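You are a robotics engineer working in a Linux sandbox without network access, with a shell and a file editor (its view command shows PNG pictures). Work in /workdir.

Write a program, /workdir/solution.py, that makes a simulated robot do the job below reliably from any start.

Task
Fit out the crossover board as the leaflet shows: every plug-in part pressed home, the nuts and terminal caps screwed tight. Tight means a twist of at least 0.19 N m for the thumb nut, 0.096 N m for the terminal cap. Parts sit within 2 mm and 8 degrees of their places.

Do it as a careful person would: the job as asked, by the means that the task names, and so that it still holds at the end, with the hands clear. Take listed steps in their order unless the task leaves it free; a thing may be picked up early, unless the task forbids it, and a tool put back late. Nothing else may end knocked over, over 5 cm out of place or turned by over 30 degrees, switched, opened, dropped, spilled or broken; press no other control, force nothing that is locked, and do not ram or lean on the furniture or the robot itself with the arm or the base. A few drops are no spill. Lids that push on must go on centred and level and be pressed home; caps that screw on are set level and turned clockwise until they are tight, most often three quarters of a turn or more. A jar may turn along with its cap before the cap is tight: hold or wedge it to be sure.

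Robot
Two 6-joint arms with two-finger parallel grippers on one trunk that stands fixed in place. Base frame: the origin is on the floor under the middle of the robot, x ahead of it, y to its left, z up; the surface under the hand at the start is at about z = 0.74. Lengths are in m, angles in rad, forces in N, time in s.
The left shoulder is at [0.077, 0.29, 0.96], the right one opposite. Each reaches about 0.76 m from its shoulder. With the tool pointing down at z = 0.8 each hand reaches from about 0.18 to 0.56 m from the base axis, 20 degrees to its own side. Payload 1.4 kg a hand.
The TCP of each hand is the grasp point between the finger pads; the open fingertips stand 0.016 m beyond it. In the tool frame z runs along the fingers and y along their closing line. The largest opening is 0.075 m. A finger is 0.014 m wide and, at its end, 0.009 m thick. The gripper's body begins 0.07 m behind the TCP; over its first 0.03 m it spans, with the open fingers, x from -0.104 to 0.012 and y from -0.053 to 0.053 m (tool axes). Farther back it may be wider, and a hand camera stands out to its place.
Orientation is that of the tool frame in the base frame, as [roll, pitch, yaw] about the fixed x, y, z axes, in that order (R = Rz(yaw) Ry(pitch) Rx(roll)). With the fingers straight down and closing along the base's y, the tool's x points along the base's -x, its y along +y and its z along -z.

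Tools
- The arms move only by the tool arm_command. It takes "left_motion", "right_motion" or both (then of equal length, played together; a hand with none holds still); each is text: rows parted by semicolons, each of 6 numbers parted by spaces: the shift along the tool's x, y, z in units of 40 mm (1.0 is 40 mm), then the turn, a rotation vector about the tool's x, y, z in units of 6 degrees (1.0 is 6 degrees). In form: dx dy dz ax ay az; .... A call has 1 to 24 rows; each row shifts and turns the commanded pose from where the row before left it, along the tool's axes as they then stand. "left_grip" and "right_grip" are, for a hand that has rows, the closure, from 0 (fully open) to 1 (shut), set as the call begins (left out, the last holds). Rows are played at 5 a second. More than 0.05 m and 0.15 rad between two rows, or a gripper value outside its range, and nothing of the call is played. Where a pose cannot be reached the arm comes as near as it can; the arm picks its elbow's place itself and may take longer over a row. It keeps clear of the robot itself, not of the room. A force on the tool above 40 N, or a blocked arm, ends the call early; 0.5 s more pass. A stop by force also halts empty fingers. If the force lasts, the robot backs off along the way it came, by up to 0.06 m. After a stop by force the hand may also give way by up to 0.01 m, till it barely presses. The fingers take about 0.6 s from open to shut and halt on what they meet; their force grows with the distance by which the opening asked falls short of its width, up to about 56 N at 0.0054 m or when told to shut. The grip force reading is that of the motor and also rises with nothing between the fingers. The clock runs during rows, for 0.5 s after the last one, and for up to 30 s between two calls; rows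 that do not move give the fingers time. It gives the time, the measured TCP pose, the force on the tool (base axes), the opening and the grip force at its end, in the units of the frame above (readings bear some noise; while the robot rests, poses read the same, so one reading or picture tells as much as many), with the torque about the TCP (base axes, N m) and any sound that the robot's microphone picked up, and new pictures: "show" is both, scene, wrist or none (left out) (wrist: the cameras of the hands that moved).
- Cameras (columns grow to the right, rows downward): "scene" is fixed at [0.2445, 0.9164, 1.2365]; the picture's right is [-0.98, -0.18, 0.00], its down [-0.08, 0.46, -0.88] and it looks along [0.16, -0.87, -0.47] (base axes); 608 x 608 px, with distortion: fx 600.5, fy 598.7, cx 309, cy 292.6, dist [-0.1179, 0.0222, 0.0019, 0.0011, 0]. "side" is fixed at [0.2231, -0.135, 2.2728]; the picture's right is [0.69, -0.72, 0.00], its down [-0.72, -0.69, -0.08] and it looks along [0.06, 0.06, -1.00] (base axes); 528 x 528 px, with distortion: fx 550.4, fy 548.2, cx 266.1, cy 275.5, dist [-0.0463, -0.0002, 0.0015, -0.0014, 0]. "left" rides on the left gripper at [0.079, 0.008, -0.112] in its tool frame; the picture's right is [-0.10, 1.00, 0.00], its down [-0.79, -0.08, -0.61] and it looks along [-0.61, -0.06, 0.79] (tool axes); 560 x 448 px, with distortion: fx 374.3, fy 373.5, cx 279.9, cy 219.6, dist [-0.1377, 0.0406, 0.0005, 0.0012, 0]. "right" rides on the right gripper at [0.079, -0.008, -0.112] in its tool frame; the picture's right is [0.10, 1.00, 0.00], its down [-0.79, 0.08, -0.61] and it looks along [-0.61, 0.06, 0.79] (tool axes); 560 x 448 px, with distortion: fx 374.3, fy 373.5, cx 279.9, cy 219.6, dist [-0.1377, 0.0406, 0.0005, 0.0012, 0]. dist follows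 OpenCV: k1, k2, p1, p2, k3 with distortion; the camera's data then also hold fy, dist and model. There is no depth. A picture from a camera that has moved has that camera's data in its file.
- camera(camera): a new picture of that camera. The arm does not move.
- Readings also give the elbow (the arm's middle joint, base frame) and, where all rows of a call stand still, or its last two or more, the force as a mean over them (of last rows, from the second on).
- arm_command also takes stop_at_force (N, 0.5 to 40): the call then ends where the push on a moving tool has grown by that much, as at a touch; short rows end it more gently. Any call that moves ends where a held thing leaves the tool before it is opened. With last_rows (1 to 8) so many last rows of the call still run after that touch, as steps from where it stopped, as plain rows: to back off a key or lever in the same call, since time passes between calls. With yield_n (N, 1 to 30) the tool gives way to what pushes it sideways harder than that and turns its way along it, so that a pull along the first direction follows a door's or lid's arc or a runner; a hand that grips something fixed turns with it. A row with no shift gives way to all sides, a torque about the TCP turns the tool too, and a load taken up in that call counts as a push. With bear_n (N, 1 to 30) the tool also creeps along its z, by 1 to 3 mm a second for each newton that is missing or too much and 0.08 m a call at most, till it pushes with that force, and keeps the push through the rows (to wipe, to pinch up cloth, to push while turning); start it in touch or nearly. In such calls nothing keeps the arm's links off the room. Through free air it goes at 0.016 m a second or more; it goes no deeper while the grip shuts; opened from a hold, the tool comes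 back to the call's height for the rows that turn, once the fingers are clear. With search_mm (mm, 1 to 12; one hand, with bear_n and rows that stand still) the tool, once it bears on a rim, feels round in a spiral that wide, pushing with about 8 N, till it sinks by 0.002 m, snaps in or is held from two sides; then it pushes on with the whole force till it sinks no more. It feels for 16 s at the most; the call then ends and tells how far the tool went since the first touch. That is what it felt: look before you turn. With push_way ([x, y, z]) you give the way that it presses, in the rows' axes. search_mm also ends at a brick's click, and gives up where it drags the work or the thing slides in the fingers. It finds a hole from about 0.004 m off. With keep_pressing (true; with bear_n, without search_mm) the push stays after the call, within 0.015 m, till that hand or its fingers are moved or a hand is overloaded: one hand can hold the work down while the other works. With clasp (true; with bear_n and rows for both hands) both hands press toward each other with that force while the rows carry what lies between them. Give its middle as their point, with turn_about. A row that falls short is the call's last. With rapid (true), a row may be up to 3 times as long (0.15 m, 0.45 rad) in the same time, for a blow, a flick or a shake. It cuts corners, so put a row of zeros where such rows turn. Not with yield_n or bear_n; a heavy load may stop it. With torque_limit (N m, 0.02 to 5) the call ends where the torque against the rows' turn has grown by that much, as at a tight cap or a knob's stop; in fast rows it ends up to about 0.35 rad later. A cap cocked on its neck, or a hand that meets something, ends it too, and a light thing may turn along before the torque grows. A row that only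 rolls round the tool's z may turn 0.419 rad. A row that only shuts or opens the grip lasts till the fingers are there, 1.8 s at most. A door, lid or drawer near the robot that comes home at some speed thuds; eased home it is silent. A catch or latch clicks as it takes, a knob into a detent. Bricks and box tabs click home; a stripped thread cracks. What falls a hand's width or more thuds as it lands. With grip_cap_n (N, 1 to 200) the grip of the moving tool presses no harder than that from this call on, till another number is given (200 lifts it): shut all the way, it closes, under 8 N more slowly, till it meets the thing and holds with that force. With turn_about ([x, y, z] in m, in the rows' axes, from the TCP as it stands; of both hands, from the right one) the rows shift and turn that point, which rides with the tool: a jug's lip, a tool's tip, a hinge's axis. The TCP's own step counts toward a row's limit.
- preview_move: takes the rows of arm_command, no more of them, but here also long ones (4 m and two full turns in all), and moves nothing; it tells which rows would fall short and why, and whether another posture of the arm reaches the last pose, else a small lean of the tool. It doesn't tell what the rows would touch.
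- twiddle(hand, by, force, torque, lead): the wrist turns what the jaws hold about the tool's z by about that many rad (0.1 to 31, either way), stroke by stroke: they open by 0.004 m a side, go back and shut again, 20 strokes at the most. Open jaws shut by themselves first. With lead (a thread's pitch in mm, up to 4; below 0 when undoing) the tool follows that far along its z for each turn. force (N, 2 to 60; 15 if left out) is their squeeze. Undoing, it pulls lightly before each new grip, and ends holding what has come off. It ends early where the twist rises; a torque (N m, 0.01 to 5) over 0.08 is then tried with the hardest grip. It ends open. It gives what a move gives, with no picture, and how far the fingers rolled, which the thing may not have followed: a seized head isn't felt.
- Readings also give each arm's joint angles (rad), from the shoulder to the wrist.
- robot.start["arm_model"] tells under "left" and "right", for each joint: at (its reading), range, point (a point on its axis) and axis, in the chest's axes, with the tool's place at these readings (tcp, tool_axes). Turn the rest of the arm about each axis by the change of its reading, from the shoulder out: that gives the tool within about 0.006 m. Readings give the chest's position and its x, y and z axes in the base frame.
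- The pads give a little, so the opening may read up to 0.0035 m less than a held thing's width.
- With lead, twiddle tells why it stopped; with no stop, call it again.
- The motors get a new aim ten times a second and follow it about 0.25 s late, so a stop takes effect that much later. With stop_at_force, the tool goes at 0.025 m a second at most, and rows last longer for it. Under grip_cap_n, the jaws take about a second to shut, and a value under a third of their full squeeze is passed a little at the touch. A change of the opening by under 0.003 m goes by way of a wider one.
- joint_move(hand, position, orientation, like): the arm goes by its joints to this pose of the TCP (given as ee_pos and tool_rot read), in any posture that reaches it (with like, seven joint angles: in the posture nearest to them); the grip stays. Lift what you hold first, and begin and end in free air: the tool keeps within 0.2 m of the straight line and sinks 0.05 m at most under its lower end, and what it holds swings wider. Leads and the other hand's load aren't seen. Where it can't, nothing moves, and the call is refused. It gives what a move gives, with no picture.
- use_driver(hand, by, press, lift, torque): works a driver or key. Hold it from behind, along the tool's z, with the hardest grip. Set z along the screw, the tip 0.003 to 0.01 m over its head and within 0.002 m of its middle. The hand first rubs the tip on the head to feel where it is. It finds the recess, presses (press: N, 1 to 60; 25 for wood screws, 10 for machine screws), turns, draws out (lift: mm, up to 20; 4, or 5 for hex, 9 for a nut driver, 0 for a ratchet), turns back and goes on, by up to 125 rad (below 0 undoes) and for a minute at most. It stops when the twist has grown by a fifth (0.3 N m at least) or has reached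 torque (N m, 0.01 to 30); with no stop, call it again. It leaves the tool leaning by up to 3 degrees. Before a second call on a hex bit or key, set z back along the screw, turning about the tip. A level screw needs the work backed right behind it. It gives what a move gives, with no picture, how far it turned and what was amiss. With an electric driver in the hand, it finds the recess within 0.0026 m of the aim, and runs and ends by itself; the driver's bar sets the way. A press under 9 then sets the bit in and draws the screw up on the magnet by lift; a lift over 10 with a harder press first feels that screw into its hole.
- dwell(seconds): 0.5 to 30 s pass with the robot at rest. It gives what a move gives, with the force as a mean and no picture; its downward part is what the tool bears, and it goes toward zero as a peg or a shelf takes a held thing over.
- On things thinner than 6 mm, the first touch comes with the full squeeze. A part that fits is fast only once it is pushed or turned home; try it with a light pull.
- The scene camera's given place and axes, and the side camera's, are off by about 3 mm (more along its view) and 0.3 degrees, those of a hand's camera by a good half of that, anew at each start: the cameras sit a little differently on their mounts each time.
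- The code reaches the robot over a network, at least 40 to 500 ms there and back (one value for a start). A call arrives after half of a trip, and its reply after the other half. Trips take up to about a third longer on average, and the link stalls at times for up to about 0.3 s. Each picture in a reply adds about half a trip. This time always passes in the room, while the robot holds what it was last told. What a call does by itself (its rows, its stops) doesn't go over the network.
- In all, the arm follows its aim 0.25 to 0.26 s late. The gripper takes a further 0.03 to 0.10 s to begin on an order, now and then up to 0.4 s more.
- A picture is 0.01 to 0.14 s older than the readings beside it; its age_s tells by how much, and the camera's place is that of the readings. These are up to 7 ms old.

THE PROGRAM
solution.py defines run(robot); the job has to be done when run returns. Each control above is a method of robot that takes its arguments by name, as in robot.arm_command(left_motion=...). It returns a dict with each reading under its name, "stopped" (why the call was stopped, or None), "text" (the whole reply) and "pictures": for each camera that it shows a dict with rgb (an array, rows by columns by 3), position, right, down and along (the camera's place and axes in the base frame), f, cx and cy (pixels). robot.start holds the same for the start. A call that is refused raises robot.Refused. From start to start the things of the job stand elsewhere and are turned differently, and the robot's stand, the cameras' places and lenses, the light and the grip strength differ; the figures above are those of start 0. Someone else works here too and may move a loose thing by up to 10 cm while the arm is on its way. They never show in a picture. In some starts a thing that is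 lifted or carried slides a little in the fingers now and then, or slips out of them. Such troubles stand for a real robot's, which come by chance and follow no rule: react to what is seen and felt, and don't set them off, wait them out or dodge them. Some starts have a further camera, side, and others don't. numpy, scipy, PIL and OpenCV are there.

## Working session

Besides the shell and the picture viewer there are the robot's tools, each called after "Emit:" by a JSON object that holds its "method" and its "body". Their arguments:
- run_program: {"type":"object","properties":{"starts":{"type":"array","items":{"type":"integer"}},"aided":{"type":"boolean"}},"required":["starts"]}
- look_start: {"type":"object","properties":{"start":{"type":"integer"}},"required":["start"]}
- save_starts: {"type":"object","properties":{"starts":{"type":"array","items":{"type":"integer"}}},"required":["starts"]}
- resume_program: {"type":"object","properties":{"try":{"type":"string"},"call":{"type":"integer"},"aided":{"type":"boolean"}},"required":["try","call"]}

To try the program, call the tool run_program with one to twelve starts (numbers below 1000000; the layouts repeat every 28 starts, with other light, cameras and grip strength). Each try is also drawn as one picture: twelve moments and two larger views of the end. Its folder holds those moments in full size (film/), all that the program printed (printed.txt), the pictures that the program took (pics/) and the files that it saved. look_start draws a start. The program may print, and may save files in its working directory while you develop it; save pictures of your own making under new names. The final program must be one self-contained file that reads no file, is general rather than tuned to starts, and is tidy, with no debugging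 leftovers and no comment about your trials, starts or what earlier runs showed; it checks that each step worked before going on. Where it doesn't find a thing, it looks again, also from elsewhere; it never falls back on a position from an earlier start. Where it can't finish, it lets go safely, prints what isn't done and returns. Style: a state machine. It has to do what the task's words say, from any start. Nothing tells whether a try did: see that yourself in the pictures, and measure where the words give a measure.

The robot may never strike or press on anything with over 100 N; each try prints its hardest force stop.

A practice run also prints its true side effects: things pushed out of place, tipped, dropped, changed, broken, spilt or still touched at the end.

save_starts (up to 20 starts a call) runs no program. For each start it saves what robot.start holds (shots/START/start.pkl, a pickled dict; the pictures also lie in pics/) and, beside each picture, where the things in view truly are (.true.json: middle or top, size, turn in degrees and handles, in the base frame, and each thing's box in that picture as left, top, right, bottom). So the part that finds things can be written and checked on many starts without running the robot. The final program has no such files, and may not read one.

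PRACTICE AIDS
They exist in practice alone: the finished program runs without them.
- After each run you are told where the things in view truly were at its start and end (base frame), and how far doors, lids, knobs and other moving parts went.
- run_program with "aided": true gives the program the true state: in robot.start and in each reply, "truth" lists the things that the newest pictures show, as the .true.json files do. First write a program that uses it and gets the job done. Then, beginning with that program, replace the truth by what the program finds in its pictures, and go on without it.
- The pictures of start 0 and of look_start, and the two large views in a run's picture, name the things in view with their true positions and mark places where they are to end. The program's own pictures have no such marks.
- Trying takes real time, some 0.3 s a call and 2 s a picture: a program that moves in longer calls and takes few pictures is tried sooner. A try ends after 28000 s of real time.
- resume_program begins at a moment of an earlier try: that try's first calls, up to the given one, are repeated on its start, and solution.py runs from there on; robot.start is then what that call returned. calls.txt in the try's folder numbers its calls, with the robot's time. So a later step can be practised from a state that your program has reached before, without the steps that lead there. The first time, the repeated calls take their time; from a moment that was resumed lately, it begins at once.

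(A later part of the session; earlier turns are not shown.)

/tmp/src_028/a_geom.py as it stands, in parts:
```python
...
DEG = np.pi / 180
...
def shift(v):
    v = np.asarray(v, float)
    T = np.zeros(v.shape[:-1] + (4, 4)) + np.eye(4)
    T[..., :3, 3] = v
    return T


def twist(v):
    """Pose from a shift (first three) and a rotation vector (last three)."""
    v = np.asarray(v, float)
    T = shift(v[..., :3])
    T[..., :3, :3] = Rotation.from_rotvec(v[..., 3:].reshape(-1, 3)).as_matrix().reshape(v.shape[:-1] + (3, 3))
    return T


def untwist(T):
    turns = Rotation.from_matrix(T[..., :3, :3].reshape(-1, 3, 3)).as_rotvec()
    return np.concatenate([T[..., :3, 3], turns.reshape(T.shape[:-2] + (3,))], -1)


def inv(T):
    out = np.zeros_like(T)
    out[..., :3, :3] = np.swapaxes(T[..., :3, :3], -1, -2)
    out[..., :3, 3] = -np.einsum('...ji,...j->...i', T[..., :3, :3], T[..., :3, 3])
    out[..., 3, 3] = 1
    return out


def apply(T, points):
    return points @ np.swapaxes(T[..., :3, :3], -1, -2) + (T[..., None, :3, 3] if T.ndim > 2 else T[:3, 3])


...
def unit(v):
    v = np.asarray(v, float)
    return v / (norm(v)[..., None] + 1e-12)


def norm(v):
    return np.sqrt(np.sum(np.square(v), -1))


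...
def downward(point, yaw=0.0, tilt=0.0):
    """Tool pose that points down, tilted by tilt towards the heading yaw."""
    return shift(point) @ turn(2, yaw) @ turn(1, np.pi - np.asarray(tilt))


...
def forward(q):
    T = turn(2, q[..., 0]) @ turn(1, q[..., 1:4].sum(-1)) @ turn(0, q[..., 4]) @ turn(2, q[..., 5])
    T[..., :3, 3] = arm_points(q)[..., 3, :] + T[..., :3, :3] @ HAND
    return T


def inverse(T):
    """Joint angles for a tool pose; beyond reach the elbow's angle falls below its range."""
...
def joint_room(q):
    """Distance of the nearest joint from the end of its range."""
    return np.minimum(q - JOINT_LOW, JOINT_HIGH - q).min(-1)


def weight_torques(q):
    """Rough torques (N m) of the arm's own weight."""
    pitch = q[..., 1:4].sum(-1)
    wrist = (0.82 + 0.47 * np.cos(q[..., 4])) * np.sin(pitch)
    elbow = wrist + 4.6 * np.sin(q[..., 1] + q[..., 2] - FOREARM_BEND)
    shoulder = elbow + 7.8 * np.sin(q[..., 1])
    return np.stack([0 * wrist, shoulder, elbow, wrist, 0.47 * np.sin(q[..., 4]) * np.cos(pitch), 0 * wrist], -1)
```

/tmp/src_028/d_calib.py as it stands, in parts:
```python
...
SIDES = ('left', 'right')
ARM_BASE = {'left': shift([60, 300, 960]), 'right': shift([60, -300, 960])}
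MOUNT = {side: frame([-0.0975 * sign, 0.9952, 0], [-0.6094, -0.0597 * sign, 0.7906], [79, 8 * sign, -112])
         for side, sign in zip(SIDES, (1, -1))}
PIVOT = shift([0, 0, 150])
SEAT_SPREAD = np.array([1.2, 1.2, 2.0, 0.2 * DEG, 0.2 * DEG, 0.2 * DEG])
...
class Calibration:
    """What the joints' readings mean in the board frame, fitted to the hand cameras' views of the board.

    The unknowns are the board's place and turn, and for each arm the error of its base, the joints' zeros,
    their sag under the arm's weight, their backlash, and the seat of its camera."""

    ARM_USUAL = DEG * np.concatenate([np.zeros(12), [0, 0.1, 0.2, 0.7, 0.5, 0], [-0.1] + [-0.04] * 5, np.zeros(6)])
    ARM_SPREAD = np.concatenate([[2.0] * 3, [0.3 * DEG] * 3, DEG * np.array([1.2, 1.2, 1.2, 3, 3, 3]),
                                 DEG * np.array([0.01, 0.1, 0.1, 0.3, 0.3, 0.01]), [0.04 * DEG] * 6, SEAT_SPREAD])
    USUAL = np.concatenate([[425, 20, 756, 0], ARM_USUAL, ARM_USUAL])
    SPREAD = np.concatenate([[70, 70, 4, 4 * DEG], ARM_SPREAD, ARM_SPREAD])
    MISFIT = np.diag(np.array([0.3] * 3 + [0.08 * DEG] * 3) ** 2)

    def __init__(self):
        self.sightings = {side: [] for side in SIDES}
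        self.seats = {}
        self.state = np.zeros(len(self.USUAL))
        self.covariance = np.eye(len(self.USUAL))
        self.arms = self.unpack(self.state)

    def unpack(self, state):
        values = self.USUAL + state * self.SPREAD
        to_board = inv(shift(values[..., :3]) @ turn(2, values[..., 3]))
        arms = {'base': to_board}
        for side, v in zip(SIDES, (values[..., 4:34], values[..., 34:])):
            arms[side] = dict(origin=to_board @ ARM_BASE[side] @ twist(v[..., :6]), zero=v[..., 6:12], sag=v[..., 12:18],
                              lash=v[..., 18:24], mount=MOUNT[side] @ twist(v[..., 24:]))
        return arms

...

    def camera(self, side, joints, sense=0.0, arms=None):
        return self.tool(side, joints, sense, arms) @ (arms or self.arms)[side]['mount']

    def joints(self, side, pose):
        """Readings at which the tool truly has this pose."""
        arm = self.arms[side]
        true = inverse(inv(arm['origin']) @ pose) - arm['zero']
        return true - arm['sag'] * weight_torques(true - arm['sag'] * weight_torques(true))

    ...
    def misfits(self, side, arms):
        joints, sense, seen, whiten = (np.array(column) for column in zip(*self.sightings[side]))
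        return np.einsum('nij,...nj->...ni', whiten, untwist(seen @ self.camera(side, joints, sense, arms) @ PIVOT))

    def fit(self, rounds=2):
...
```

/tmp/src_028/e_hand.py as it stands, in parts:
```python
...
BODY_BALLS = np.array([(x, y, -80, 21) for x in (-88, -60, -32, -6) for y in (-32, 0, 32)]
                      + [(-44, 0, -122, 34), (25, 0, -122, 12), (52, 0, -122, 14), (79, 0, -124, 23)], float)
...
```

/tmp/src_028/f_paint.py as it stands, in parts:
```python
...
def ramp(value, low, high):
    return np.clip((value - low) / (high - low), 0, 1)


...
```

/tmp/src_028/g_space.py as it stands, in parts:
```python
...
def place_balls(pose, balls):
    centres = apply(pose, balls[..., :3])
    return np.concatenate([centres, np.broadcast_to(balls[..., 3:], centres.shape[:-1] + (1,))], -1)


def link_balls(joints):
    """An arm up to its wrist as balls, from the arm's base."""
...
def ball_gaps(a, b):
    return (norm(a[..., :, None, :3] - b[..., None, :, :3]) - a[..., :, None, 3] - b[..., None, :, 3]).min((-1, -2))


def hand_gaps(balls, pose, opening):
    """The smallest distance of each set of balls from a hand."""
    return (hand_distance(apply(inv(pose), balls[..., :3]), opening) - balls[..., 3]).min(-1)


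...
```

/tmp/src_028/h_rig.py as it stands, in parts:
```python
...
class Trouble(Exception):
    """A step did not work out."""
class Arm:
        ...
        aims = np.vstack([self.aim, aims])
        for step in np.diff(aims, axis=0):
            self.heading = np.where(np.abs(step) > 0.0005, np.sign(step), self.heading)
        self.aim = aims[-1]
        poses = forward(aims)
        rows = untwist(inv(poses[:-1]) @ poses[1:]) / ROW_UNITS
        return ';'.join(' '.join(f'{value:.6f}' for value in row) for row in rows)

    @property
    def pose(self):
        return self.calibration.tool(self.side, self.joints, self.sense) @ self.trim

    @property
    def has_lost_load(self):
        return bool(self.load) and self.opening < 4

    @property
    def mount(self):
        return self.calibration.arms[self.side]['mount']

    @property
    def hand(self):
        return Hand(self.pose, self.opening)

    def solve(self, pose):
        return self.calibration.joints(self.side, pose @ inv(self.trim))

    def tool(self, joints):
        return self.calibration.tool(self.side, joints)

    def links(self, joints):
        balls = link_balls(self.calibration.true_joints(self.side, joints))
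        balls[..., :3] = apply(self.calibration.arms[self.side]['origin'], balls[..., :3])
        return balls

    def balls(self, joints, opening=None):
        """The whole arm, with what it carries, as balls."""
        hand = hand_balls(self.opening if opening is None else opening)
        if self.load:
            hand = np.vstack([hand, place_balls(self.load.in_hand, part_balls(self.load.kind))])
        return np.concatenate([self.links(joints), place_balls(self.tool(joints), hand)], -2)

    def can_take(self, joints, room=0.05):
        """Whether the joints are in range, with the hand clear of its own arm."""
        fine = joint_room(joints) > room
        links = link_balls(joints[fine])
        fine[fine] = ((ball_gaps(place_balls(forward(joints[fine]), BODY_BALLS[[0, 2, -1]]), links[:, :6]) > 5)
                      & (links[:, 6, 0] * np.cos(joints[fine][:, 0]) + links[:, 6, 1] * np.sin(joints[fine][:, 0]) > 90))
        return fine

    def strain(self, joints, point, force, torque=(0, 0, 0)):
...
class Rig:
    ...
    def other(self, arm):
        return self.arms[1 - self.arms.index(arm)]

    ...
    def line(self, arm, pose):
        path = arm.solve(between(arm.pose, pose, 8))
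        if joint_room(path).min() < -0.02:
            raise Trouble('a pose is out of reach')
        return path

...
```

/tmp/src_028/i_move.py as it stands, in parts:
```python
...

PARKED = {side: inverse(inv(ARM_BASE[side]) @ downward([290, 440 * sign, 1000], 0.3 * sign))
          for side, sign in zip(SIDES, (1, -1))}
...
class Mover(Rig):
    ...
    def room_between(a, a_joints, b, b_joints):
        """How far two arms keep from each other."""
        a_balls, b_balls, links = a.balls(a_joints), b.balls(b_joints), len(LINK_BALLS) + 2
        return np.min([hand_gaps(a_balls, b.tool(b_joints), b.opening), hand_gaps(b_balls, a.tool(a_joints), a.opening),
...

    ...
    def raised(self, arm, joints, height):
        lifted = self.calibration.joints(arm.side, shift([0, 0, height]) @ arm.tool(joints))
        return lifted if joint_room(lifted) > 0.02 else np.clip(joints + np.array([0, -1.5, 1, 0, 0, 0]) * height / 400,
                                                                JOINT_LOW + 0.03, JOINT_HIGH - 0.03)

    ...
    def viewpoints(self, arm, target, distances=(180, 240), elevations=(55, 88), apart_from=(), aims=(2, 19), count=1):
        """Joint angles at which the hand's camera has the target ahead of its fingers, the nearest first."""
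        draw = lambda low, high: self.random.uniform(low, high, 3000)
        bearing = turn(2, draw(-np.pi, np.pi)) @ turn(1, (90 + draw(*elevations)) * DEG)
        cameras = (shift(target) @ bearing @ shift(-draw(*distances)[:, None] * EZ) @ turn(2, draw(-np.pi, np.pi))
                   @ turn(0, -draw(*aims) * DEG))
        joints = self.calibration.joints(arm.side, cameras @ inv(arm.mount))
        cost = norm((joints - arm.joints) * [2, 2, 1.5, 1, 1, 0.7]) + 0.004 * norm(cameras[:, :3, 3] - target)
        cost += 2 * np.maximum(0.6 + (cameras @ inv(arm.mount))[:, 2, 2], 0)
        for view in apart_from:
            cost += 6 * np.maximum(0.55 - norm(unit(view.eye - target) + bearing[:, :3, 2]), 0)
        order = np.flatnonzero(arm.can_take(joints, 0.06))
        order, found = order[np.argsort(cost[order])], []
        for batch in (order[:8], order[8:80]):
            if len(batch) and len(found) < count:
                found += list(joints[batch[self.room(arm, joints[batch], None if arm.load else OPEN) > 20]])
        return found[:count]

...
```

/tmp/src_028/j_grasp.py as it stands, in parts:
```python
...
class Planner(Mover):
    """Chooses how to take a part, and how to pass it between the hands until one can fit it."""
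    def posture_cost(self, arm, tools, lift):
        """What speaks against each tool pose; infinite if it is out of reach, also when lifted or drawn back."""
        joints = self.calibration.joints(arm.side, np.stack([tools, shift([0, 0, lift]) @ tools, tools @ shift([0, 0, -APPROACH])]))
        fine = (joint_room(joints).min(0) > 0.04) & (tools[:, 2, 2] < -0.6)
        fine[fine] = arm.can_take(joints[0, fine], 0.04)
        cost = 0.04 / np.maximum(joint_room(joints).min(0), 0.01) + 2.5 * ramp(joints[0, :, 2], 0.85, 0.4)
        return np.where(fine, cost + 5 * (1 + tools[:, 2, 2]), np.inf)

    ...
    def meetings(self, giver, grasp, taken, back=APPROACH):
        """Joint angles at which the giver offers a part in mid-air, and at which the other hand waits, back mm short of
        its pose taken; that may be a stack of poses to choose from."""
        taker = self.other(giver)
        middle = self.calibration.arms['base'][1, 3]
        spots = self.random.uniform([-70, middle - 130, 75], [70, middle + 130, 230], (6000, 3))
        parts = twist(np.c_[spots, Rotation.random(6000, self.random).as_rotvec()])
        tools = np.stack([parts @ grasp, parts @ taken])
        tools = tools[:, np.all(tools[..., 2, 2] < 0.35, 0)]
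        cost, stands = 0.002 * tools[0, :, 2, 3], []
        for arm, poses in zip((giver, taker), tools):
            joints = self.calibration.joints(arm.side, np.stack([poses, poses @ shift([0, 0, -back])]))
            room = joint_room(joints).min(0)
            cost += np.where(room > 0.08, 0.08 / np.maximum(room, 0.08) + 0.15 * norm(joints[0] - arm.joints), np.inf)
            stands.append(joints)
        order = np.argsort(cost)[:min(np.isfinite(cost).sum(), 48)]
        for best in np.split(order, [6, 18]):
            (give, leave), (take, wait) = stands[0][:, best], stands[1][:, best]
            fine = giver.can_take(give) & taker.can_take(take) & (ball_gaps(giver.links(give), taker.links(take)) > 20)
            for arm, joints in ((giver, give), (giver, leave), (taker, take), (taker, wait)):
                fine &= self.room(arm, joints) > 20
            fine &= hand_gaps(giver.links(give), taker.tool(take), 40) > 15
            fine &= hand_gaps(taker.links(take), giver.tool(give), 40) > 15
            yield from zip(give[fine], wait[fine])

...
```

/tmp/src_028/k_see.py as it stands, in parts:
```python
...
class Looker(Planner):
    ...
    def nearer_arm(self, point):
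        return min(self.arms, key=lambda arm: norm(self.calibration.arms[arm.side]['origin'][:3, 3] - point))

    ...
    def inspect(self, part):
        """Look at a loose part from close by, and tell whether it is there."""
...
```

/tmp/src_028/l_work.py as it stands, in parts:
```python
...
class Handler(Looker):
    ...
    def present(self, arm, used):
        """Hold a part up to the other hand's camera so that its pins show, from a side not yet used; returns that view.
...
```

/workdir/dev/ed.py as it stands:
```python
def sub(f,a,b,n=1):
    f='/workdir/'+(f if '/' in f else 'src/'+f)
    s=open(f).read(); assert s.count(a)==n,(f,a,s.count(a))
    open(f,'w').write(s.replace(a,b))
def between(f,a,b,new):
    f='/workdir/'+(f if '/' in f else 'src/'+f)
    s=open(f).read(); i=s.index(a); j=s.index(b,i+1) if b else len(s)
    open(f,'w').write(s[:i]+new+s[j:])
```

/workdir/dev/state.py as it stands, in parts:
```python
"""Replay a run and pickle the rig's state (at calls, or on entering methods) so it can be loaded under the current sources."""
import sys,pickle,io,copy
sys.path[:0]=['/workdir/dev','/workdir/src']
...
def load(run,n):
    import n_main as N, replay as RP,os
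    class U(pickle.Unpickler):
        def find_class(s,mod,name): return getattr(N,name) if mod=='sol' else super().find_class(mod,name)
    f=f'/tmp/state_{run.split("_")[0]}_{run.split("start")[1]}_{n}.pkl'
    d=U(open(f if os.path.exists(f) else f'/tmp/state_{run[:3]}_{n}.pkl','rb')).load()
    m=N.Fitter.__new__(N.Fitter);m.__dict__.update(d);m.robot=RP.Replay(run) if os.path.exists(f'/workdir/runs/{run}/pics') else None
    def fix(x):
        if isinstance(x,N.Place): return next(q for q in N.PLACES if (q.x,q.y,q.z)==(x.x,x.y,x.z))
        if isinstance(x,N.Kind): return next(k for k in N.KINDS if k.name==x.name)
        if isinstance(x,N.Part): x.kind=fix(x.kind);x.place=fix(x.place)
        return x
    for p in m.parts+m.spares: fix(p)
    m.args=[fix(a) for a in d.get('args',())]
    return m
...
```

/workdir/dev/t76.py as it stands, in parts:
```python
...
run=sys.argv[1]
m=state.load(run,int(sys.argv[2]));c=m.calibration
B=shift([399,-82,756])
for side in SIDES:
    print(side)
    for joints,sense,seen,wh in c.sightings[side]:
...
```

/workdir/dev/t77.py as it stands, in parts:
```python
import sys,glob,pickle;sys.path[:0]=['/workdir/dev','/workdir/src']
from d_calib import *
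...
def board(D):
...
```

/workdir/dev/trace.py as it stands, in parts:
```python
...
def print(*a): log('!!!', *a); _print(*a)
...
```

```bash
cd /workdir; cat > /tmp/e.py <<'E'
import sys;sys.path.insert(0,'/workdir/dev')
from ed import *
between('d_calib.py',"    The unknowns are the board's place","    def __init__(self):",'''    The unknowns are the board's place and turn, and for each arm the error of its base, the joints' zeros,
    their sag under the arm's weight, their backlash, and the seat of its camera. The robot has been trued up in
    the middle of its reach, so that there the joints' errors turn the tool but hardly shift it."""

    MIDDLE = inverse(downward([400, 0, -70]))
    ARM_USUAL = DEG * np.concatenate([[0, 0, 0, 0, -0.7, 0], np.zeros(6), [0, 0.07, 0.08, 0.65, 0.8, 0], [-0.12] + [-0.03] * 5, np.zeros(6)])
    ARM_SPREAD = np.concatenate([[1.5] * 3, DEG * np.array([0.3, 0.5, 0.3]), DEG * np.array([0.8, 0.8, 0.8, 4, 4, 4]),
                                 DEG * np.array([0.01, 0.07, 0.1, 0.25, 0.3, 0.01]), [0.04 * DEG] * 6, SEAT_SPREAD])
    USUAL = np.concatenate([[425, 0, 756, 0], ARM_USUAL, ARM_USUAL])
    SPREAD = np.concatenate([[70, 70, 4, 4 * DEG], ARM_SPREAD, ARM_SPREAD])
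    MISFIT = np.diag(np.array([0.3] * 3 + [0.08 * DEG] * 3) ** 2)

''')
between('d_calib.py',"            arms[side] = dict(origin","    def camera(self",'''            arm = dict(foot=to_board @ ARM_BASE[side], zero=v[..., 6:12], sag=v[..., 12:18], lash=v[..., 18:24],
                       mount=MOUNT[side] @ twist(v[..., 24:]))
            base = twist(v[..., :6])
            drift = base @ forward(self.corrected(arm, self.MIDDLE)) - forward(self.MIDDLE)
            arms[side] = arm | dict(origin=arm['foot'] @ shift(v[..., :3] - drift[..., :3, 3]) @ base)
        return arms

    @staticmethod
    def corrected(arm, joints, sense=0.0):
        return joints + arm['zero'] + arm['sag'] * weight_torques(joints) + arm['lash'] * sense

    def tool(self, side, joints, sense=0.0, arms=None):
        arm = (arms or self.arms)[side]
        return arm['origin'] @ forward(self.corrected(arm, joints, sense))

''')
between('h_rig.py',"    def links(self, joints):","    def balls(self",'''    @property
    def foot(self):
        return self.calibration.arms[self.side]['foot']

    def posture(self, joints):
        """The angles that the joints truly have at these readings."""
        return inverse(inv(self.foot) @ self.tool(joints))

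    def leeway(self, joints):
        """How far the joints keep from the ends of their ranges, both as read and truly."""
        return np.minimum(joint_room(joints), joint_room(self.posture(joints)) + 0.02)

    def links(self, joints):
        return place_balls(self.foot, link_balls(self.posture(joints)))

''')
between('h_rig.py',"        fine = joint_room(joints) > room","        return fine",'''        fine = joint_room(joints) > room
        fine[fine] = self.leeway(joints[fine]) > room
        links = link_balls(joints[fine])
        fine[fine] = ((ball_gaps(place_balls(forward(joints[fine]), BODY_BALLS[[0, 2, -1]]), links[:, :6]) > 5)
                      & (links[:, 6, 0] * np.cos(joints[fine][:, 0]) + links[:, 6, 1] * np.sin(joints[fine][:, 0]) > 90))
''')
sub('h_rig.py',"if joint_room(path).min() < -0.02:","if arm.leeway(path).min() < -0.02:")
sub('i_move.py',"return lifted if joint_room(lifted) > 0.02","return lifted if arm.leeway(lifted) > 0.02")
sub('i_move.py',"downward([290, 440 * sign, 1000], 0.3 * sign)","downward([310, 445 * sign, 1000], 0.3 * sign, 0.25)")
sub('j_grasp.py','''        fine = (joint_room(joints).min(0) > 0.04) & (tools[:, 2, 2] < -0.6)
        fine[fine] = arm.can_take(joints[0, fine], 0.04)
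        cost = 0.04 / np.maximum(joint_room(joints).min(0), 0.01) + 2.5 * ramp(joints[0, :, 2], 0.85, 0.4)
''','''        leeway = arm.leeway(joints).min(0)
        fine = (leeway > 0.04) & (tools[:, 2, 2] < -0.6)
        fine[fine] = arm.can_take(joints[0, fine], 0.04)
        cost = 0.04 / np.maximum(leeway, 0.01) + 2.5 * ramp(joints[0, :, 2], 0.85, 0.4)
''')
sub('j_grasp.py',"room = joint_room(joints).min(0)","room = arm.leeway(joints).min(0)")
sub('k_see.py',"norm(self.calibration.arms[arm.side]['origin'][:3, 3] - point)","norm(arm.foot[:3, 3] - point)")
sub('i_move.py',"order = np.flatnonzero(arm.can_take(joints, 0.06))","order = np.flatnonzero(arm.can_take(joints, 0.06 if self.calibration.sightings[arm.side] else 0.3))")
E
python /tmp/e.py; cat > dev/t80.py <<'E'
from t77 import *
from i_move import PARKED
print(PARKED['left']*57.3)
np.set_printoptions(precision=2)
for f in sorted(glob.glob('/tmp/sight_*.pkl')):
    D=pickle.load(open(f,'rb'));B,b,e=board(D)
    c=Calibration();c.seats=D['seats'];c.fit();pred={s:[] for s in SIDES}
    for side in SIDES:
        for k,sg in enumerate(D['sightings'][side][:6]): c.sightings[side].append(sg);c.fit(4 if k==0 else 1)
    v=c.USUAL+c.state*c.SPREAD
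    for side in SIDES:
        for sg in D['sightings'][side][6:]:
            pred[side].append(norm(untwist(sg[2]@c.camera(side,sg[0],sg[1])@PIVOT)[:3]))
            c.sightings[side].append(sg);c.fit(1)
    w=c.USUAL+c.state*c.SPREAD
    print(f[11:-4],np.round(b[:2],-1),v[:3],round(v[3]/DEG,2),w[:3],round(w[3]/DEG,2),[np.round([np.sqrt(np.mean(c.misfits(s,c.arms)**2)),np.median(pred[s]),np.max(pred[s])],2) for s in SIDES],round(np.abs(c.state).max(),1))
E
cd dev; python t80.py; sed -i 's#/workdir/src#/tmp/src_028#' t77.py; python t80.py;  sed -i 's#/tmp/src_028#/workdir/src#' t77.py
```

```text
[30.1  0.3 99.  66.8  3.2 12.5]
027_start14 [350.  20.] [349.56  19.24 755.28] -0.05 [350.12  19.37 755.41] -0.05 [array([0.61, 0.67, 1.22]), array([0.7 , 0.48, 1.69])] 1.3
027_start2 [500. -30.] [500.29 -30.41 755.88] 0.04 [499.86 -30.26 755.79] -0.04 [array([0.87, 0.97, 1.71]), array([0.89, 0.72, 2.11])] 2.1
028_start23 [350.  70.] [349.94  69.1  755.55] -0.04 [349.72  69.37 755.77] -0.05 [array([0.45, 0.56, 1.16]), array([0.64, 0.83, 1.31])] 1.5
028_start26 [350. -30.] [349.97 -29.92 755.81] -0.13 [349.85 -30.16 755.54] -0.04 [array([0.67, 0.74, 1.27]), array([0.68, 0.71, 0.97])] 1.4
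028_start3 [400. -30.] [399.92 -30.63 755.13] 0.04 [400.   -30.44 755.25] -0.01 [array([0.66, 1.08, 1.16]), array([0.68, 0.44, 1.23])] 1.3
028_start5 [450. -80.] [450.   -80.38 755.32] -0.15 [449.63 -80.24 755.3 ] -0.03 [array([1.55, 1.86, 3.7 ]), array([0.71, 0.78, 1.32])] 1.4
028_start6 [400. -80.] [399.86 -80.29 755.09] -0.04 [401.14 -80.17 754.72] 0.13 [array([0.82, 0.63, 1.31]), array([1.94, 1.45, 4.01])] 2.5
028_start8 [450. -30.] [449.79 -30.1  755.42] -0.04 [449.85 -30.15 755.47] 0.02 [array([0.51, 0.84, 1.37]), array([0.59, 0.54, 1.09])] 1.6
[29.4  8.9 90.5 80.7  0.  12.2]
027_start14 [350.  20.] [351.19  13.41 756.69] -0.83 [351.56  13.39 757.31] -0.87 [array([0.63, 0.67, 1.39]), array([0.71, 0.54, 1.82])] 3.7
027_start2 [500. -30.] [502.9  -34.83 754.98] -0.97 [502.84 -34.66 754.93] -1.04 [array([0.88, 0.9 , 1.89]), array([0.9 , 0.79, 2.17])] 2.1
028_start23 [350.  70.] [353.96  62.38 755.09] -1.04 [354.1   62.52 755.87] -1.09 [array([0.53, 0.68, 1.5 ]), array([0.66, 1.04, 1.13])] 3.9
028_start26 [350. -30.] [352.04 -25.68 756.35] 0.4 [352.04 -26.8  756.44] 0.35 [array([0.68, 0.76, 1.28]), array([0.73, 0.86, 1.14])] 2.6
028_start3 [400. -30.] [389.83 -25.82 757.25] 0.86 [389.18 -24.81 757.97] 0.88 [array([0.71, 1.48, 1.73]), array([0.68, 0.56, 2.46])] 2.7
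028_start5 [450. -80.] [446.99 -73.78 760.08] 1.12 [446.61 -72.7  756.49] 1.17 [array([1.61, 1.64, 2.74]), array([0.73, 0.86, 1.31])] 2.2
028_start6 [400. -80.] [369.1  -93.   758.57] -3.24 [370.86 -92.73 761.49] -3.05 [array([0.82, 0.6 , 1.32]), array([1.94, 1.47, 3.95])] 3.4
028_start8 [450. -30.] [450.8  -19.8  755.62] 1.08 [449.93 -19.96 755.65] 1.18 [array([0.54, 0.81, 2.03]), array([0.63, 0.67, 1.4 ])] 3.2
```

```bash
cd /workdir; cat > dev/t81.py <<'E'
from t77 import *
np.set_printoptions(precision=2)
for f,side in (('/tmp/sight_028_start5.pkl','left'),('/tmp/sight_028_start6.pkl','right'),('/tmp/sight_027_start2.pkl','right')):
    D=pickle.load(open(f,'rb'))
    c=Calibration();c.seats=D['seats'];c.sightings=D['sightings'];v=np.zeros(64);v[:2]=(board(D)[1][:2]-c.USUAL[:2])/70;c.state=v;c.fit(8)
    e=c.misfits(side,c.arms)
    for sg,ee in zip(c.sightings[side],e):
        m=c.camera(side,sg[0],sg[1])@PIVOT;p=inv(sg[2]);t=inverse(inv(c.arms[side]['foot'])@c.tool(side,sg[0]))
        r=np.sqrt(np.mean(ee**2))
        if r>1.2 or '5.' in f: print(np.round(sg[0]*100).astype(int),np.round(t*100).astype(int),np.round(sg[1],1),(p-m)[:3,3],p[:3,:3]@untwist(inv(m)@p)[3:]/DEG,round(r,1))
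    print()
E
cd dev; python t81.py
```

```text
[-27  31 184  73  51 -76] [-26  35 180  79  52 -77] [-1.  1.  1. -1.  1. -1.] [-0.18 -0.19 -0.98] [ 0.04 -0.1  -0.03] 0.8
[ -63   82  123   80   29 -197] [ -61   86  117   87   29 -198] [-1.  1. -1.  1. -1. -1.] [ 0.61  0.98 -0.  ] [-0.07  0.16  0.03] 1.3
[ -52   97  100  116   26 -188] [ -50  102   91  125   26 -188] [ 1.  1. -1.  1. -1.  1.] [0.26 0.38 0.2 ] [-0.04  0.11  0.03] 0.6
[ -39  117   86  117   55 -148] [ -37  125   71  128   55 -148] [ 1.   1.  -1.  -0.2  1.   1. ] [-0.13 -0.03  0.01] [-0.21 -0.   -0.05] 0.8
[-68 122  46 131  -3 -50] [-66 134  21 147  -3 -50] [-1. -1. -1. -1. -1.  1.] [-2.28  3.11 -0.56] [-0.04  0.4  -0.17] 5.2
[ 15  95 114  81  30 103] [ 15 101 105  89  31 101] [ 1.  1. -1. -1.  1.  1.] [-1.03  1.56  1.15] [0.12 0.22 0.15] 0.7
[ 11  99 112  79  28  98] [ 12 104 102  88  29  96] [-0.5 -1.  -1.   1.  -1.   0.2] [-1.03  1.56  0.95] [0.09 0.3  0.04] 0.8
[-13  79 112 122 -12  46] [-12  84 104 129 -11  45] [-1. -1. -1.  1. -1.  1.] [0.14 0.87 0.83] [0.07 0.16 0.04] 0.2
[-18  86  94 104 -26  84] [-17  93  83 113 -25  83] [-1.  1. -1. -1. -1.  1.] [-0.7   0.72  1.43] [0.07 0.29 0.17] 0.7
[-31  91  97 129   3 144] [-30  97  87 138   4 143] [-1.  1.  1.  1.  1.  1.] [-0.1  -0.31  0.03] [ 0.12 -0.19  0.  ] 0.6
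[-76  78 132  79 -54 166] [-74  81 128  84 -53 167] [-1.  -0.4 -1.  -1.   1.   1. ] [ 0.56 -0.65 -0.23] [0.13 0.1  0.02] 0.7
[-62  62 142 104  -6 114] [-60  65 138 110  -6 114] [-1. -1. -1. -1.  1. -1.] [ 0.25 -0.74 -0.48] [-0.08  0.04  0.02] 0.9
[ -48   82   92   98   67 -144] [ -47   89   82  108   67 -144] [-1.  1. -1.  1.  1. -1.] [-0.07  0.26 -0.32] [-0.11 -0.09 -0.03] 0.4
[-75  26 239 -60  -6  66] [-72  29 237 -55  -4  66] [-1. -1.  1.  1. -1.  1.] [-0.2  -0.17  0.  ] [-0.11  0.02  0.04] 0.6

[ 46  67 157  74 -28 100] [ 40  83 135 101 -31  91] [ 1.  1. -1. -1.  1.  1.] [ 0.55 -0.18  0.79] [ 0.1  -0.14 -0.05] 1.5
[ 51  82 131  98 -11  93] [ 45  99 104 127 -14  84] [ 1.  1. -1.  1.  1. -1.] [ 0.04 -0.71  0.53] [ 0.03 -0.36 -0.01] 1.7
[-21  68 192  70 -83  64] [-20  82 169  95 -87  62] [-1.  1.  1. -1. -1. -1.] [-0.47  1.08  0.79] [-0.02 -0.03 -0.02] 1.7
[ 55  32 230 -12 -27 170] [ 46  44 216  11 -35 158] [ 1.  1. -1. -1.  1.  1.] [0.45 0.55 1.77] [ 0.1  -0.08 -0.11] 2.6
[ 67   9 246  -8  -7 198] [ 56  22 236   8 -16 185] [ 1. -1.  1.  1.  1.  1.] [ 0.75 -0.32 -0.82] [ 0.34  0.23 -0.27] 2.6
[-10  43 177 106 -72  61] [-11  59 157 129 -75  58] [ 1.  1.  1. -1. -1.  1.] [ 0.13  0.17 -0.7 ] [-0.16 -0.25  0.04] 1.4
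[-17  76 187  73 -82  97] [-17  90 164 100 -85  94] [-1.  1.  1. -1. -1.  1.] [-0.74  1.05  1.13] [-0.04 -0.12 -0.11] 2.1
[ 28  90 141  96 -72  89] [ 24 109 108 130 -74  81] [ 1. -1.  1. -1. -1.  1.] [-2.14 -0.91  0.58] [ 0.11 -0.26 -0.05] 2.8
[ 24 102 122 123 -65 104] [ 20 126  80 162 -67  97] [-1.  1. -1.  1.  1.  1.] [-3.39 -1.76  1.12] [-0.04 -0.33 -0.1 ] 4.9
[ 15  51 166 103 -55  22] [ 12  67 143 129 -58  16] [ 1.  1.  1. -1. -1.  1.] [-0.08 -0.06 -0.02] [ 0.04 -0.38  0.06] 1.2
[ 48  67 154  70 -38 -21] [ 43  82 132  97 -42 -31] [ 1.  1. -1. -1.  1. -1.] [-1.4  -0.36  0.62] [-0.1   0.15  0.06] 2.3
[ 87  72 156  88  43 -66] [ 78  81 145 105  40 -78] [ 1.   0.7  1.  -1.   1.  -1. ] [ 0.13  0.39 -1.11] [-0.06 -0.05  0.1 ] 1.5
[ 101   73  173   77   62 -102] [  91   79  166   89   60 -117] [ 1.  1.  1. -1.  1. -1.] [ 0.03  0.11 -1.27] [-0.25  0.05  0.15] 1.8
[121  72 171  62  75 -72] [110  76 171  69  71 -89] [ 1.  1. -1. -1.  1.  1.] [-0.24  0.15 -1.81] [-0.45  0.06  0.14] 2.9
[ 25  81 149  89 -58  96] [ 21  98 120 120 -61  88] [ 1.  1. -1. -1.  1.  1.] [-0.57 -0.58  0.89] [ 0.   -0.35 -0.01] 1.6
[ 47  83 133  83 -35  45] [ 41 101 105 114 -38  36] [ 1.  1. -1. -1.  1. -1.] [-0.78 -1.1   0.85] [ 0.05 -0.27  0.  ] 2.0
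[ 58  94 109 110  -7   6] [ 52 115  73 143 -10  -2] [ 1.  1. -1.  1.  1. -1.] [-2.29 -1.38 -0.  ] [ 0.08 -0.2   0.12] 3.5
[  3  34 176 106 -59  24] [  1  50 157 128 -62  18] [ 1.  1.  1. -1. -1.  1.] [ 0.8   0.14 -0.81] [-0.01 -0.23  0.08] 1.6
[ 22  31 197  54 -31  50] [ 18  46 180  75 -35  42] [ 1. -1.  1. -1.  1.  1.] [ 1.13 -0.33  0.22] [ 0.13  0.11 -0.13] 1.6
[ 41  14 203  56 -11 -22] [ 34  28 190  74 -16 -32] [-1. -1.  1.  1.  1. -1.] [ 0.81  0.52 -0.55] [ 0.05  0.18 -0.15] 1.6
[ 29   3 225  38 -22  42] [ 23  18 212  54 -28  32] [-1. -1.  1. -1. -1.  1.] [ 1.41  0.07 -0.68] [ 0.07  0.15 -0.11] 2.0
[ 40   4 250  -3  -3 143] [ 32  20 238  13 -10 132] [ 1.  1.  1. -1.  1.  1.] [ 0.48 -0.25 -0.83] [ 0.1  0.1 -0.1] 1.4
[-49  26 170 108   3 -54] [-45  42 154 126  -1 -52] [ 1.  1.  1. -1.  1. -1.] [ 0.29  0.6  -0.8 ] [-0.02  0.41  0.04] 1.3
[  28   66  150   65 -112   79] [  24   86  120  103 -116   66] [ 1.  1. -1. -1. -1.  1.] [-0.66 -0.1   1.02] [ 0.11  0.11 -0.09] 1.4
[ 50  78 107  85 -47 117] [ 45 101  69 121 -52 108] [ 1.  1.  1. -1.  1.  1.] [-1.95 -1.41 -0.4 ] [-0.08  0.2   0.  ] 3.3
[ 55  55 172  68   4  40] [ 48  68 155  90   0  30] [ 1.  1.  1. -1.  1.  1.] [-0.92  1.64  0.21] [-0.01  0.06  0.32] 3.0
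[ 54  53 171  71   3  39] [ 47  66 155  93  -1  29] [-1.  -1.  -1.   1.   0.3 -0.6] [1.08 0.16 0.05] [-0.02 -0.02 -0.13] 1.6

[ 40  60 193   5 -50 149] [ 41  60 192   7 -47 154] [ 0.1 -1.   1.  -1.  -1.  -1. ] [ 0.64 -0.62 -0.13] [-0.04 -0.11 -0.06] 1.3
[ 64 103 100  40  -3  -5] [ 65 104  99  42  -1   0] [ 1.  1. -1. -1.  1.  1.] [-0.8   1.32 -1.08] [-0.06  0.16  0.16] 2.4
```

```bash
cd /workdir; grep -n -B8 "cannot meet" runs/028_start5/log.txt | cut -c1-150; cat >> dev/state.py <<'E'
E
python - <<'E'
import sys;sys.path.insert(0,'/workdir/dev')
from ed import *
sub('dev/state.py',"    m.args=[fix(a)","""    c=m.calibration
    if 'foot' not in c.arms['left']:
        old=N.inv(c.arms['base']);c.state=np.zeros(64);c.state[:2]=(old[:2,3]-c.USUAL[:2])/70;c.arms=c.unpack(c.state);c.fit(8)
    m.args=[fix(a)""")
sub('dev/state.py',"import sys,pickle,io,copy","import sys,pickle,io,copy,numpy as np")
E
(python dev/state.py 028_start6 171 present | tail -3) & python dev/state.py 028_start5 140 present; wait
```

```text
22-    measure can capacitor 2 True [93.9, 370.1, -5.5] up [0.03, 1.0, -0.01] score 1.64  
23-#69 t170 cpu15 PICK 
24-    pick left closing [1.0, -0.03, 0.0] z [-0.03, -0.94, 0.35] at [0.4, 10.2, -16.6] down -0.94
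25-    refit #71 0.77 [0.7, -0.0, -0.1, -0.2, -1.2, 0.0]
26-    took #77 left [22.0, 22.0] 20.2
27-    refit #78 0.69 [0.2, 0.5, 0.5, 0.5, 0.3, 0.0]
28-      hold TRUE [7.0, -9.3, -3.5] yaw -15 tilt 90 vs 91
29-#78 t193 cpu21 EXAMINE 
30:!!! EXAMINE: the hands cannot meet
31-#78 t193 cpu21 RECOVER 
32-#79 t195 cpu21 EXAMINE 
33:!!! EXAMINE: the hands cannot meet
saved 53 present
EXAMINE: the hands cannot meet
saved 171 present
saved 171 
EXAMINE: a move was stopped in row 7 (left hand): the held thing left the tool; the commanded pose is now the measured one
saved 78 present
EXAMINE: the hands cannot meet
saved 79 present
EXAMINE: the hands cannot meet
saved 80 present
saved 82 present
```

```bash
cd /workdir; sed -n 8,62p runs/028_start5/log.txt | cut -c1-170; cat > dev/t82.py <<'E'
import sys,time;sys.path[:0]=['/workdir/dev','/workdir/src']
import state
from n_main import *
import l_work
np.set_printoptions(precision=2,suppress=True,linewidth=200)
for run,n in (('028_start5','78present'),('028_start5','53present'),('028_start6','171present')):
  m=state.load(run,n);arm=m.holder
  print(run,arm.side,inv(arm.load.in_hand)[:3])
  def meet(giver,stands,opening):
    S=list(islice(stands,6));print(len(S),[round(float(np.arccos(unit(apply(inv(giver.tool(o)@giver.load.in_hand),(m.other(giver).tool(w)@m.other(giver).mount)[:3,3]))[2])/DEG)) for o,w in S],end=' ');raise Trouble()
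  m.meet=meet
  for k in range(4):
    t=time.time()
    try: m.present(arm,[])
    except Trouble: print(round(time.time()-t,1))
E
python dev/t82.py
```

```text
    settle #51 [1.3, 0.0, 2.3]
    took #52 left [22.0, 22.0] 20.2
    refit #53 0.61 [-0.8, -0.5, 0.4, -1.3, 1.1, 0.0]
      hold TRUE [9.7, -11.1, -4.7] yaw 2 tilt 92 vs 92
#53 t133 cpu13 EXAMINE 
    #54 [] stopped in row 7 (left hand): the held thing left the tool; the commanded pose is now the measured one
!!! EXAMINE: a move was stopped in row 7 (left hand): the held thing left the tool; the commanded pose is now the measured one
#54 t136 cpu13 RECOVER 
#55 t138 cpu13 SEARCH can capacitor
    anchor #55 left [-5.0, -1.0, 5.0, 1.0, -1.0, -4.0]
    anchor #56 right [5.0, -0.0, 8.0, -10.0, 1.0, 3.0]
    short #62 left 6.4 [2.0, -15.0, 1.0, -6.0, -5.0, 6.0]
    stock 9 [('tweete', [142.0, 282.0], 2.5), ('film c', [87.0, 181.0], 2.4), ('can ca', [94.0, 371.0], 2.4)]
#67 t163 cpu15 LOCATE can capacitor
    measure can capacitor 2 True [93.9, 370.1, -5.5] up [0.03, 1.0, -0.01] score 1.64  
#69 t170 cpu15 PICK 
    pick left closing [1.0, -0.03, 0.0] z [-0.03, -0.94, 0.35] at [0.4, 10.2, -16.6] down -0.94
    refit #71 0.77 [0.7, -0.0, -0.1, -0.2, -1.2, 0.0]
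    took #77 left [22.0, 22.0] 20.2
    refit #78 0.69 [0.2, 0.5, 0.5, 0.5, 0.3, 0.0]
      hold TRUE [7.0, -9.3, -3.5] yaw -15 tilt 90 vs 91
#78 t193 cpu21 EXAMINE 
!!! EXAMINE: the hands cannot meet
#78 t193 cpu21 RECOVER 
#79 t195 cpu21 EXAMINE 
!!! EXAMINE: the hands cannot meet
#79 t195 cpu22 RECOVER 
#80 t197 cpu22 EXAMINE 
    refit #82 0.8 [0.1, 0.0, -0.0, -0.1, 0.5, -0.0]
      hold TRUE [2.9, -6.2, -1.0] yaw 28 tilt 140 vs 140
    refit #82 0.73 [0.3, 0.7, -0.2, -0.7, 0.2, -0.0]
      roll (0.51, np.float64(148.5), 'TRUE [3.0, -6.8, -1.4] yaw -1 tilt 140 vs 140')
    refit #85 0.74 [0.0, -0.0, 0.1, 0.1, 0.2, 0.0]
      hold TRUE [1.5, -6.2, 0.7] yaw -7 tilt 78 vs 78
    refit #85 0.65 [-0.2, 2.3, -0.1, -0.6, -0.2, -0.0]
      roll (0.62, np.float64(147.5), 'TRUE [2.4, -8.0, -0.3] yaw -1 tilt 78 vs 77')
    examined [0.2, -0.0, 0.1, 0.9, 0.3, 148.0]
#85 t209 cpu23 DECIDE 
    pass closing [-0.87, -0.5, 0.0] z [0.0, 0.0, -1.0] at [0.0, 0.0, 18.3]
    refit #88 0.72 [0.0, 0.1, -0.3, 0.4, 0.2, -0.0]
      hold TRUE [5.1, -7.5, -1.2] yaw -2 tilt 63 vs 63
    refit #88 0.82 [0.1, 0.4, -0.1, 0.3, 0.3, -0.0]
    settle #93 [-1.5, -0.6, -1.6]
    took #94 right [22.0, 22.0] 20.1
    refit #96 0.82 [0.0, -0.2, -0.2, -0.3, -0.1, 0.0]
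      hold TRUE [4.7, -6.8, -1.0] yaw -1 tilt 63 vs 63
#96 t231 cpu23 DECIDE 
#96 t231 cpu24 FIT 
    refit #99 0.82 [0.1, 0.1, -0.2, -0.8, -0.8, 0.0]
      hold TRUE [2.1, -6.8, -0.6] yaw -1 tilt 0 vs 1
    hover right learned True trim [-0.7, 0.6, 0.3, -0.1, -0.0, 0.1] tool z [-0.01, 0.01, -1.0]
    touch #100 aim [0.0, 0.0, 0.0] got [-0.1, 1.0, 0.0] z 6.3 TRUE [2.7, -8.1, 0.2] yaw -1 tilt 1 vs 0
    #101 ['heard: snap'] 
      press True [-0.5, 1.1, 0.1] z -0.7 TRUE [3.1, -8.2, 0.1] yaw -1 tilt 1 vs 0
    release right off [-0.3, 1.0, -0.6] tool x [0.5, -0.87, -0.03] z [-0.02, 0.02, -1.0]
028_start5 left [[ -0.01   1.    -0.04   0.36]
 [ -0.36  -0.04  -0.93  10.1 ]
 [ -0.93   0.01   0.36 -16.57]]
0 [] 0.4
1 [167] 0.4
1 [166] 0.4
3 [169, 168, 169] 0.4
028_start5 left [[  0.3   -0.59   0.75  -6.06]
 [  0.22   0.81   0.55  -4.37]
 [ -0.93   0.     0.37 -18.52]]
2 [163, 164] 0.4
0 [] 0.4
0 [] 0.4
1 [164] 0.4
028_start6 left [[-0.   -0.99  0.17 -1.39]
 [-0.01 -0.17 -0.99  6.95]
 [ 1.   -0.   -0.01 -9.6 ]]
1 [166] 0.4
2 [174, 166] 0.4
3 [160, 166, 166] 0.4
2 [165, 165] 0.4
```

```bash
cd /workdir; cat > dev/t83.py <<'E'
import sys,time,inspect,textwrap;sys.path[:0]=['/workdir/dev','/workdir/src']
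import state
from n_main import *
import j_grasp
src=textwrap.dedent(inspect.getsource(Planner.meetings))
src=src.replace("    order = np.argsort","    print('n',tools.shape[1],[int((a.leeway(j).min(0)>.08).sum()) for a,j in zip((giver,taker),stands)],np.isfinite(cost).sum(),end=' | ')\n    order = np.argsort").replace("        for arm, joints in ((giver, give)","        print(len(best),giver.can_take(give).sum(),taker.can_take(take).sum(),fine.sum(),end=' ')\n        for arm, joints in ((giver, give)").replace("        fine &= hand_gaps(giver.links","        print(fine.sum(),end=' ')\n        fine &= hand_gaps(giver.links").replace("        yield from","        print(fine.sum(),np.round(self.room_between(giver,give[fine],taker,wait[fine])).tolist() if fine.any() else '',end=';')\n        yield from")+"    print()\n"
exec(src,j_grasp.__dict__);Planner.meetings=j_grasp.meetings
for run,n in (('028_start5','78present'),('028_start6','171present')):
  m=state.load(run,n);arm=m.holder
  def meet(giver,stands,opening):
    S=list(islice(stands,6));raise Trouble()
  m.meet=meet
  try: m.present(arm,[])
  except Trouble: print()
E
python dev/t83.py
```

```text
n 3043 [522, 509] 96 | 6 6 6 1 1 1 [7.0];12 12 12 6 6 4 [9.0, -8.0, -32.0, 11.0];30 30 30 22 21 16 [-9.0, -21.0, -8.0, -9.0, 0.0, -10.0, -0.0, 9.0, -1.0, -5.0, 6.0, -8.0, -11.0, -3.0, -4.0, -17.0];
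n 2926 [471, 493] 93 | 6 6 6 4 4 3 [-5.0, -5.0, -23.0];12 12 12 8 7 5 [-21.0, 5.0, -3.0, -5.0, -1.0];30 30 30 21 20 17 [-21.0, -23.0, 16.0, -22.0, -2.0, 10.0, -16.0, 13.0, -7.0, -3.0, 12.0, 9.0, -7.0, -10.0, -23.0, -10.0, 5.0];
n 2970 [514, 506] 114 | 6 6 6 3 3 3 [-14.0, -4.0, 6.0];12 12 12 6 6 5 [-20.0, -20.0, 19.0, 7.0, -2.0];30 30 30 22 21 17 [-27.0, -10.0, -8.0, 1.0, -17.0, -2.0, 11.0, -7.0, -4.0, -10.0, 7.0, 3.0, -10.0, -26.0, -9.0, 9.0, -11.0];
n 2916 [512, 512] 101 | 6 6 6 4 4 4 [-19.0, -8.0, -7.0, -28.0];12 12 12 9 9 6 [-17.0, -6.0, -9.0, -8.0, 10.0, -15.0];30 30 30 25 24 17 [-8.0, 14.0, -1.0, -1.0, 10.0, -9.0, -16.0, -14.0, -21.0, 7.0, -26.0, -9.0, -42.0, -9.0, -18.0, 19.0, 20.0];
n 2907 [502, 501] 117 | 6 6 6 5 5 4 [-6.0, -8.0, -12.0, 2.0];12 12 12 8 8 7 [-28.0, -6.0, -8.0, -8.0, -15.0, -2.0, 8.0];30 30 30 26 25 21 [2.0, -2.0, -6.0, 6.0, -3.0, -4.0, -7.0, 13.0, -23.0, -17.0, -7.0, -7.0, 8.0, -20.0, -6.0, 6.0, 11.0, -23.0, -13.0, -22.0, -7.0];

n 2735 [647, 442] 118 | 6 6 6 5 5 5 [-14.0, 16.0, -31.0, -0.0, -30.0];12 12 12 8 8 7 [-18.0, -28.0, 15.0, -10.0, -10.0, -22.0, 2.0];30 30 30 13 13 13 [-28.0, -10.0, -12.0, -14.0, -9.0, -29.0, 10.0, -11.0, -11.0, -25.0, -10.0, -27.0, -5.0];
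n 2765 [672, 473] 131 | 6 6 6 2 2 2 [-15.0, -9.0];12 12 12 6 5 4 [-9.0, -26.0, 16.0, -5.0];30 30 30 18 14 12 [-37.0, -26.0, -29.0, -7.0, -10.0, -9.0, -1.0, -18.0, 6.0, -29.0, -28.0, -30.0];
n 2664 [637, 438] 120 | 6 6 6 4 4 4 [-9.0, -26.0, -28.0, -9.0];12 12 12 9 8 5 [2.0, -32.0, -26.0, -27.0, -7.0];30 30 30 20 19 15 [-15.0, -8.0, -11.0, -18.0, -1.0, -11.0, -2.0, -38.0, -26.0, -20.0, 7.0, -10.0, -7.0, -28.0, -5.0];
n 2604 [681, 414] 130 | 6 6 6 3 3 1 [-11.0];12 12 12 5 5 4 [-25.0, -27.0, -9.0, -8.0];30 30 30 23 22 19 [-17.0, -5.0, -10.0, -26.0, -26.0, -10.0, -24.0, -9.0, -27.0, 4.0, -6.0, -25.0, 9.0, -8.0, -8.0, -8.0, 12.0, -24.0, 5.0];
n 2640 [675, 454] 137 | 6 6 6 2 2 2 [-10.0, -8.0];12 12 12 6 5 4 [-30.0, -8.0, -2.0, -10.0];30 30 30 25 25 21 [-22.0, -11.0, -31.0, -29.0, -26.0, -11.0, -5.0, -14.0, -10.0, -17.0, -19.0, 26.0, -19.0, -21.0, -2.0, -9.0, -16.0, -7.0, -10.0, -28.0, 8.0];
```

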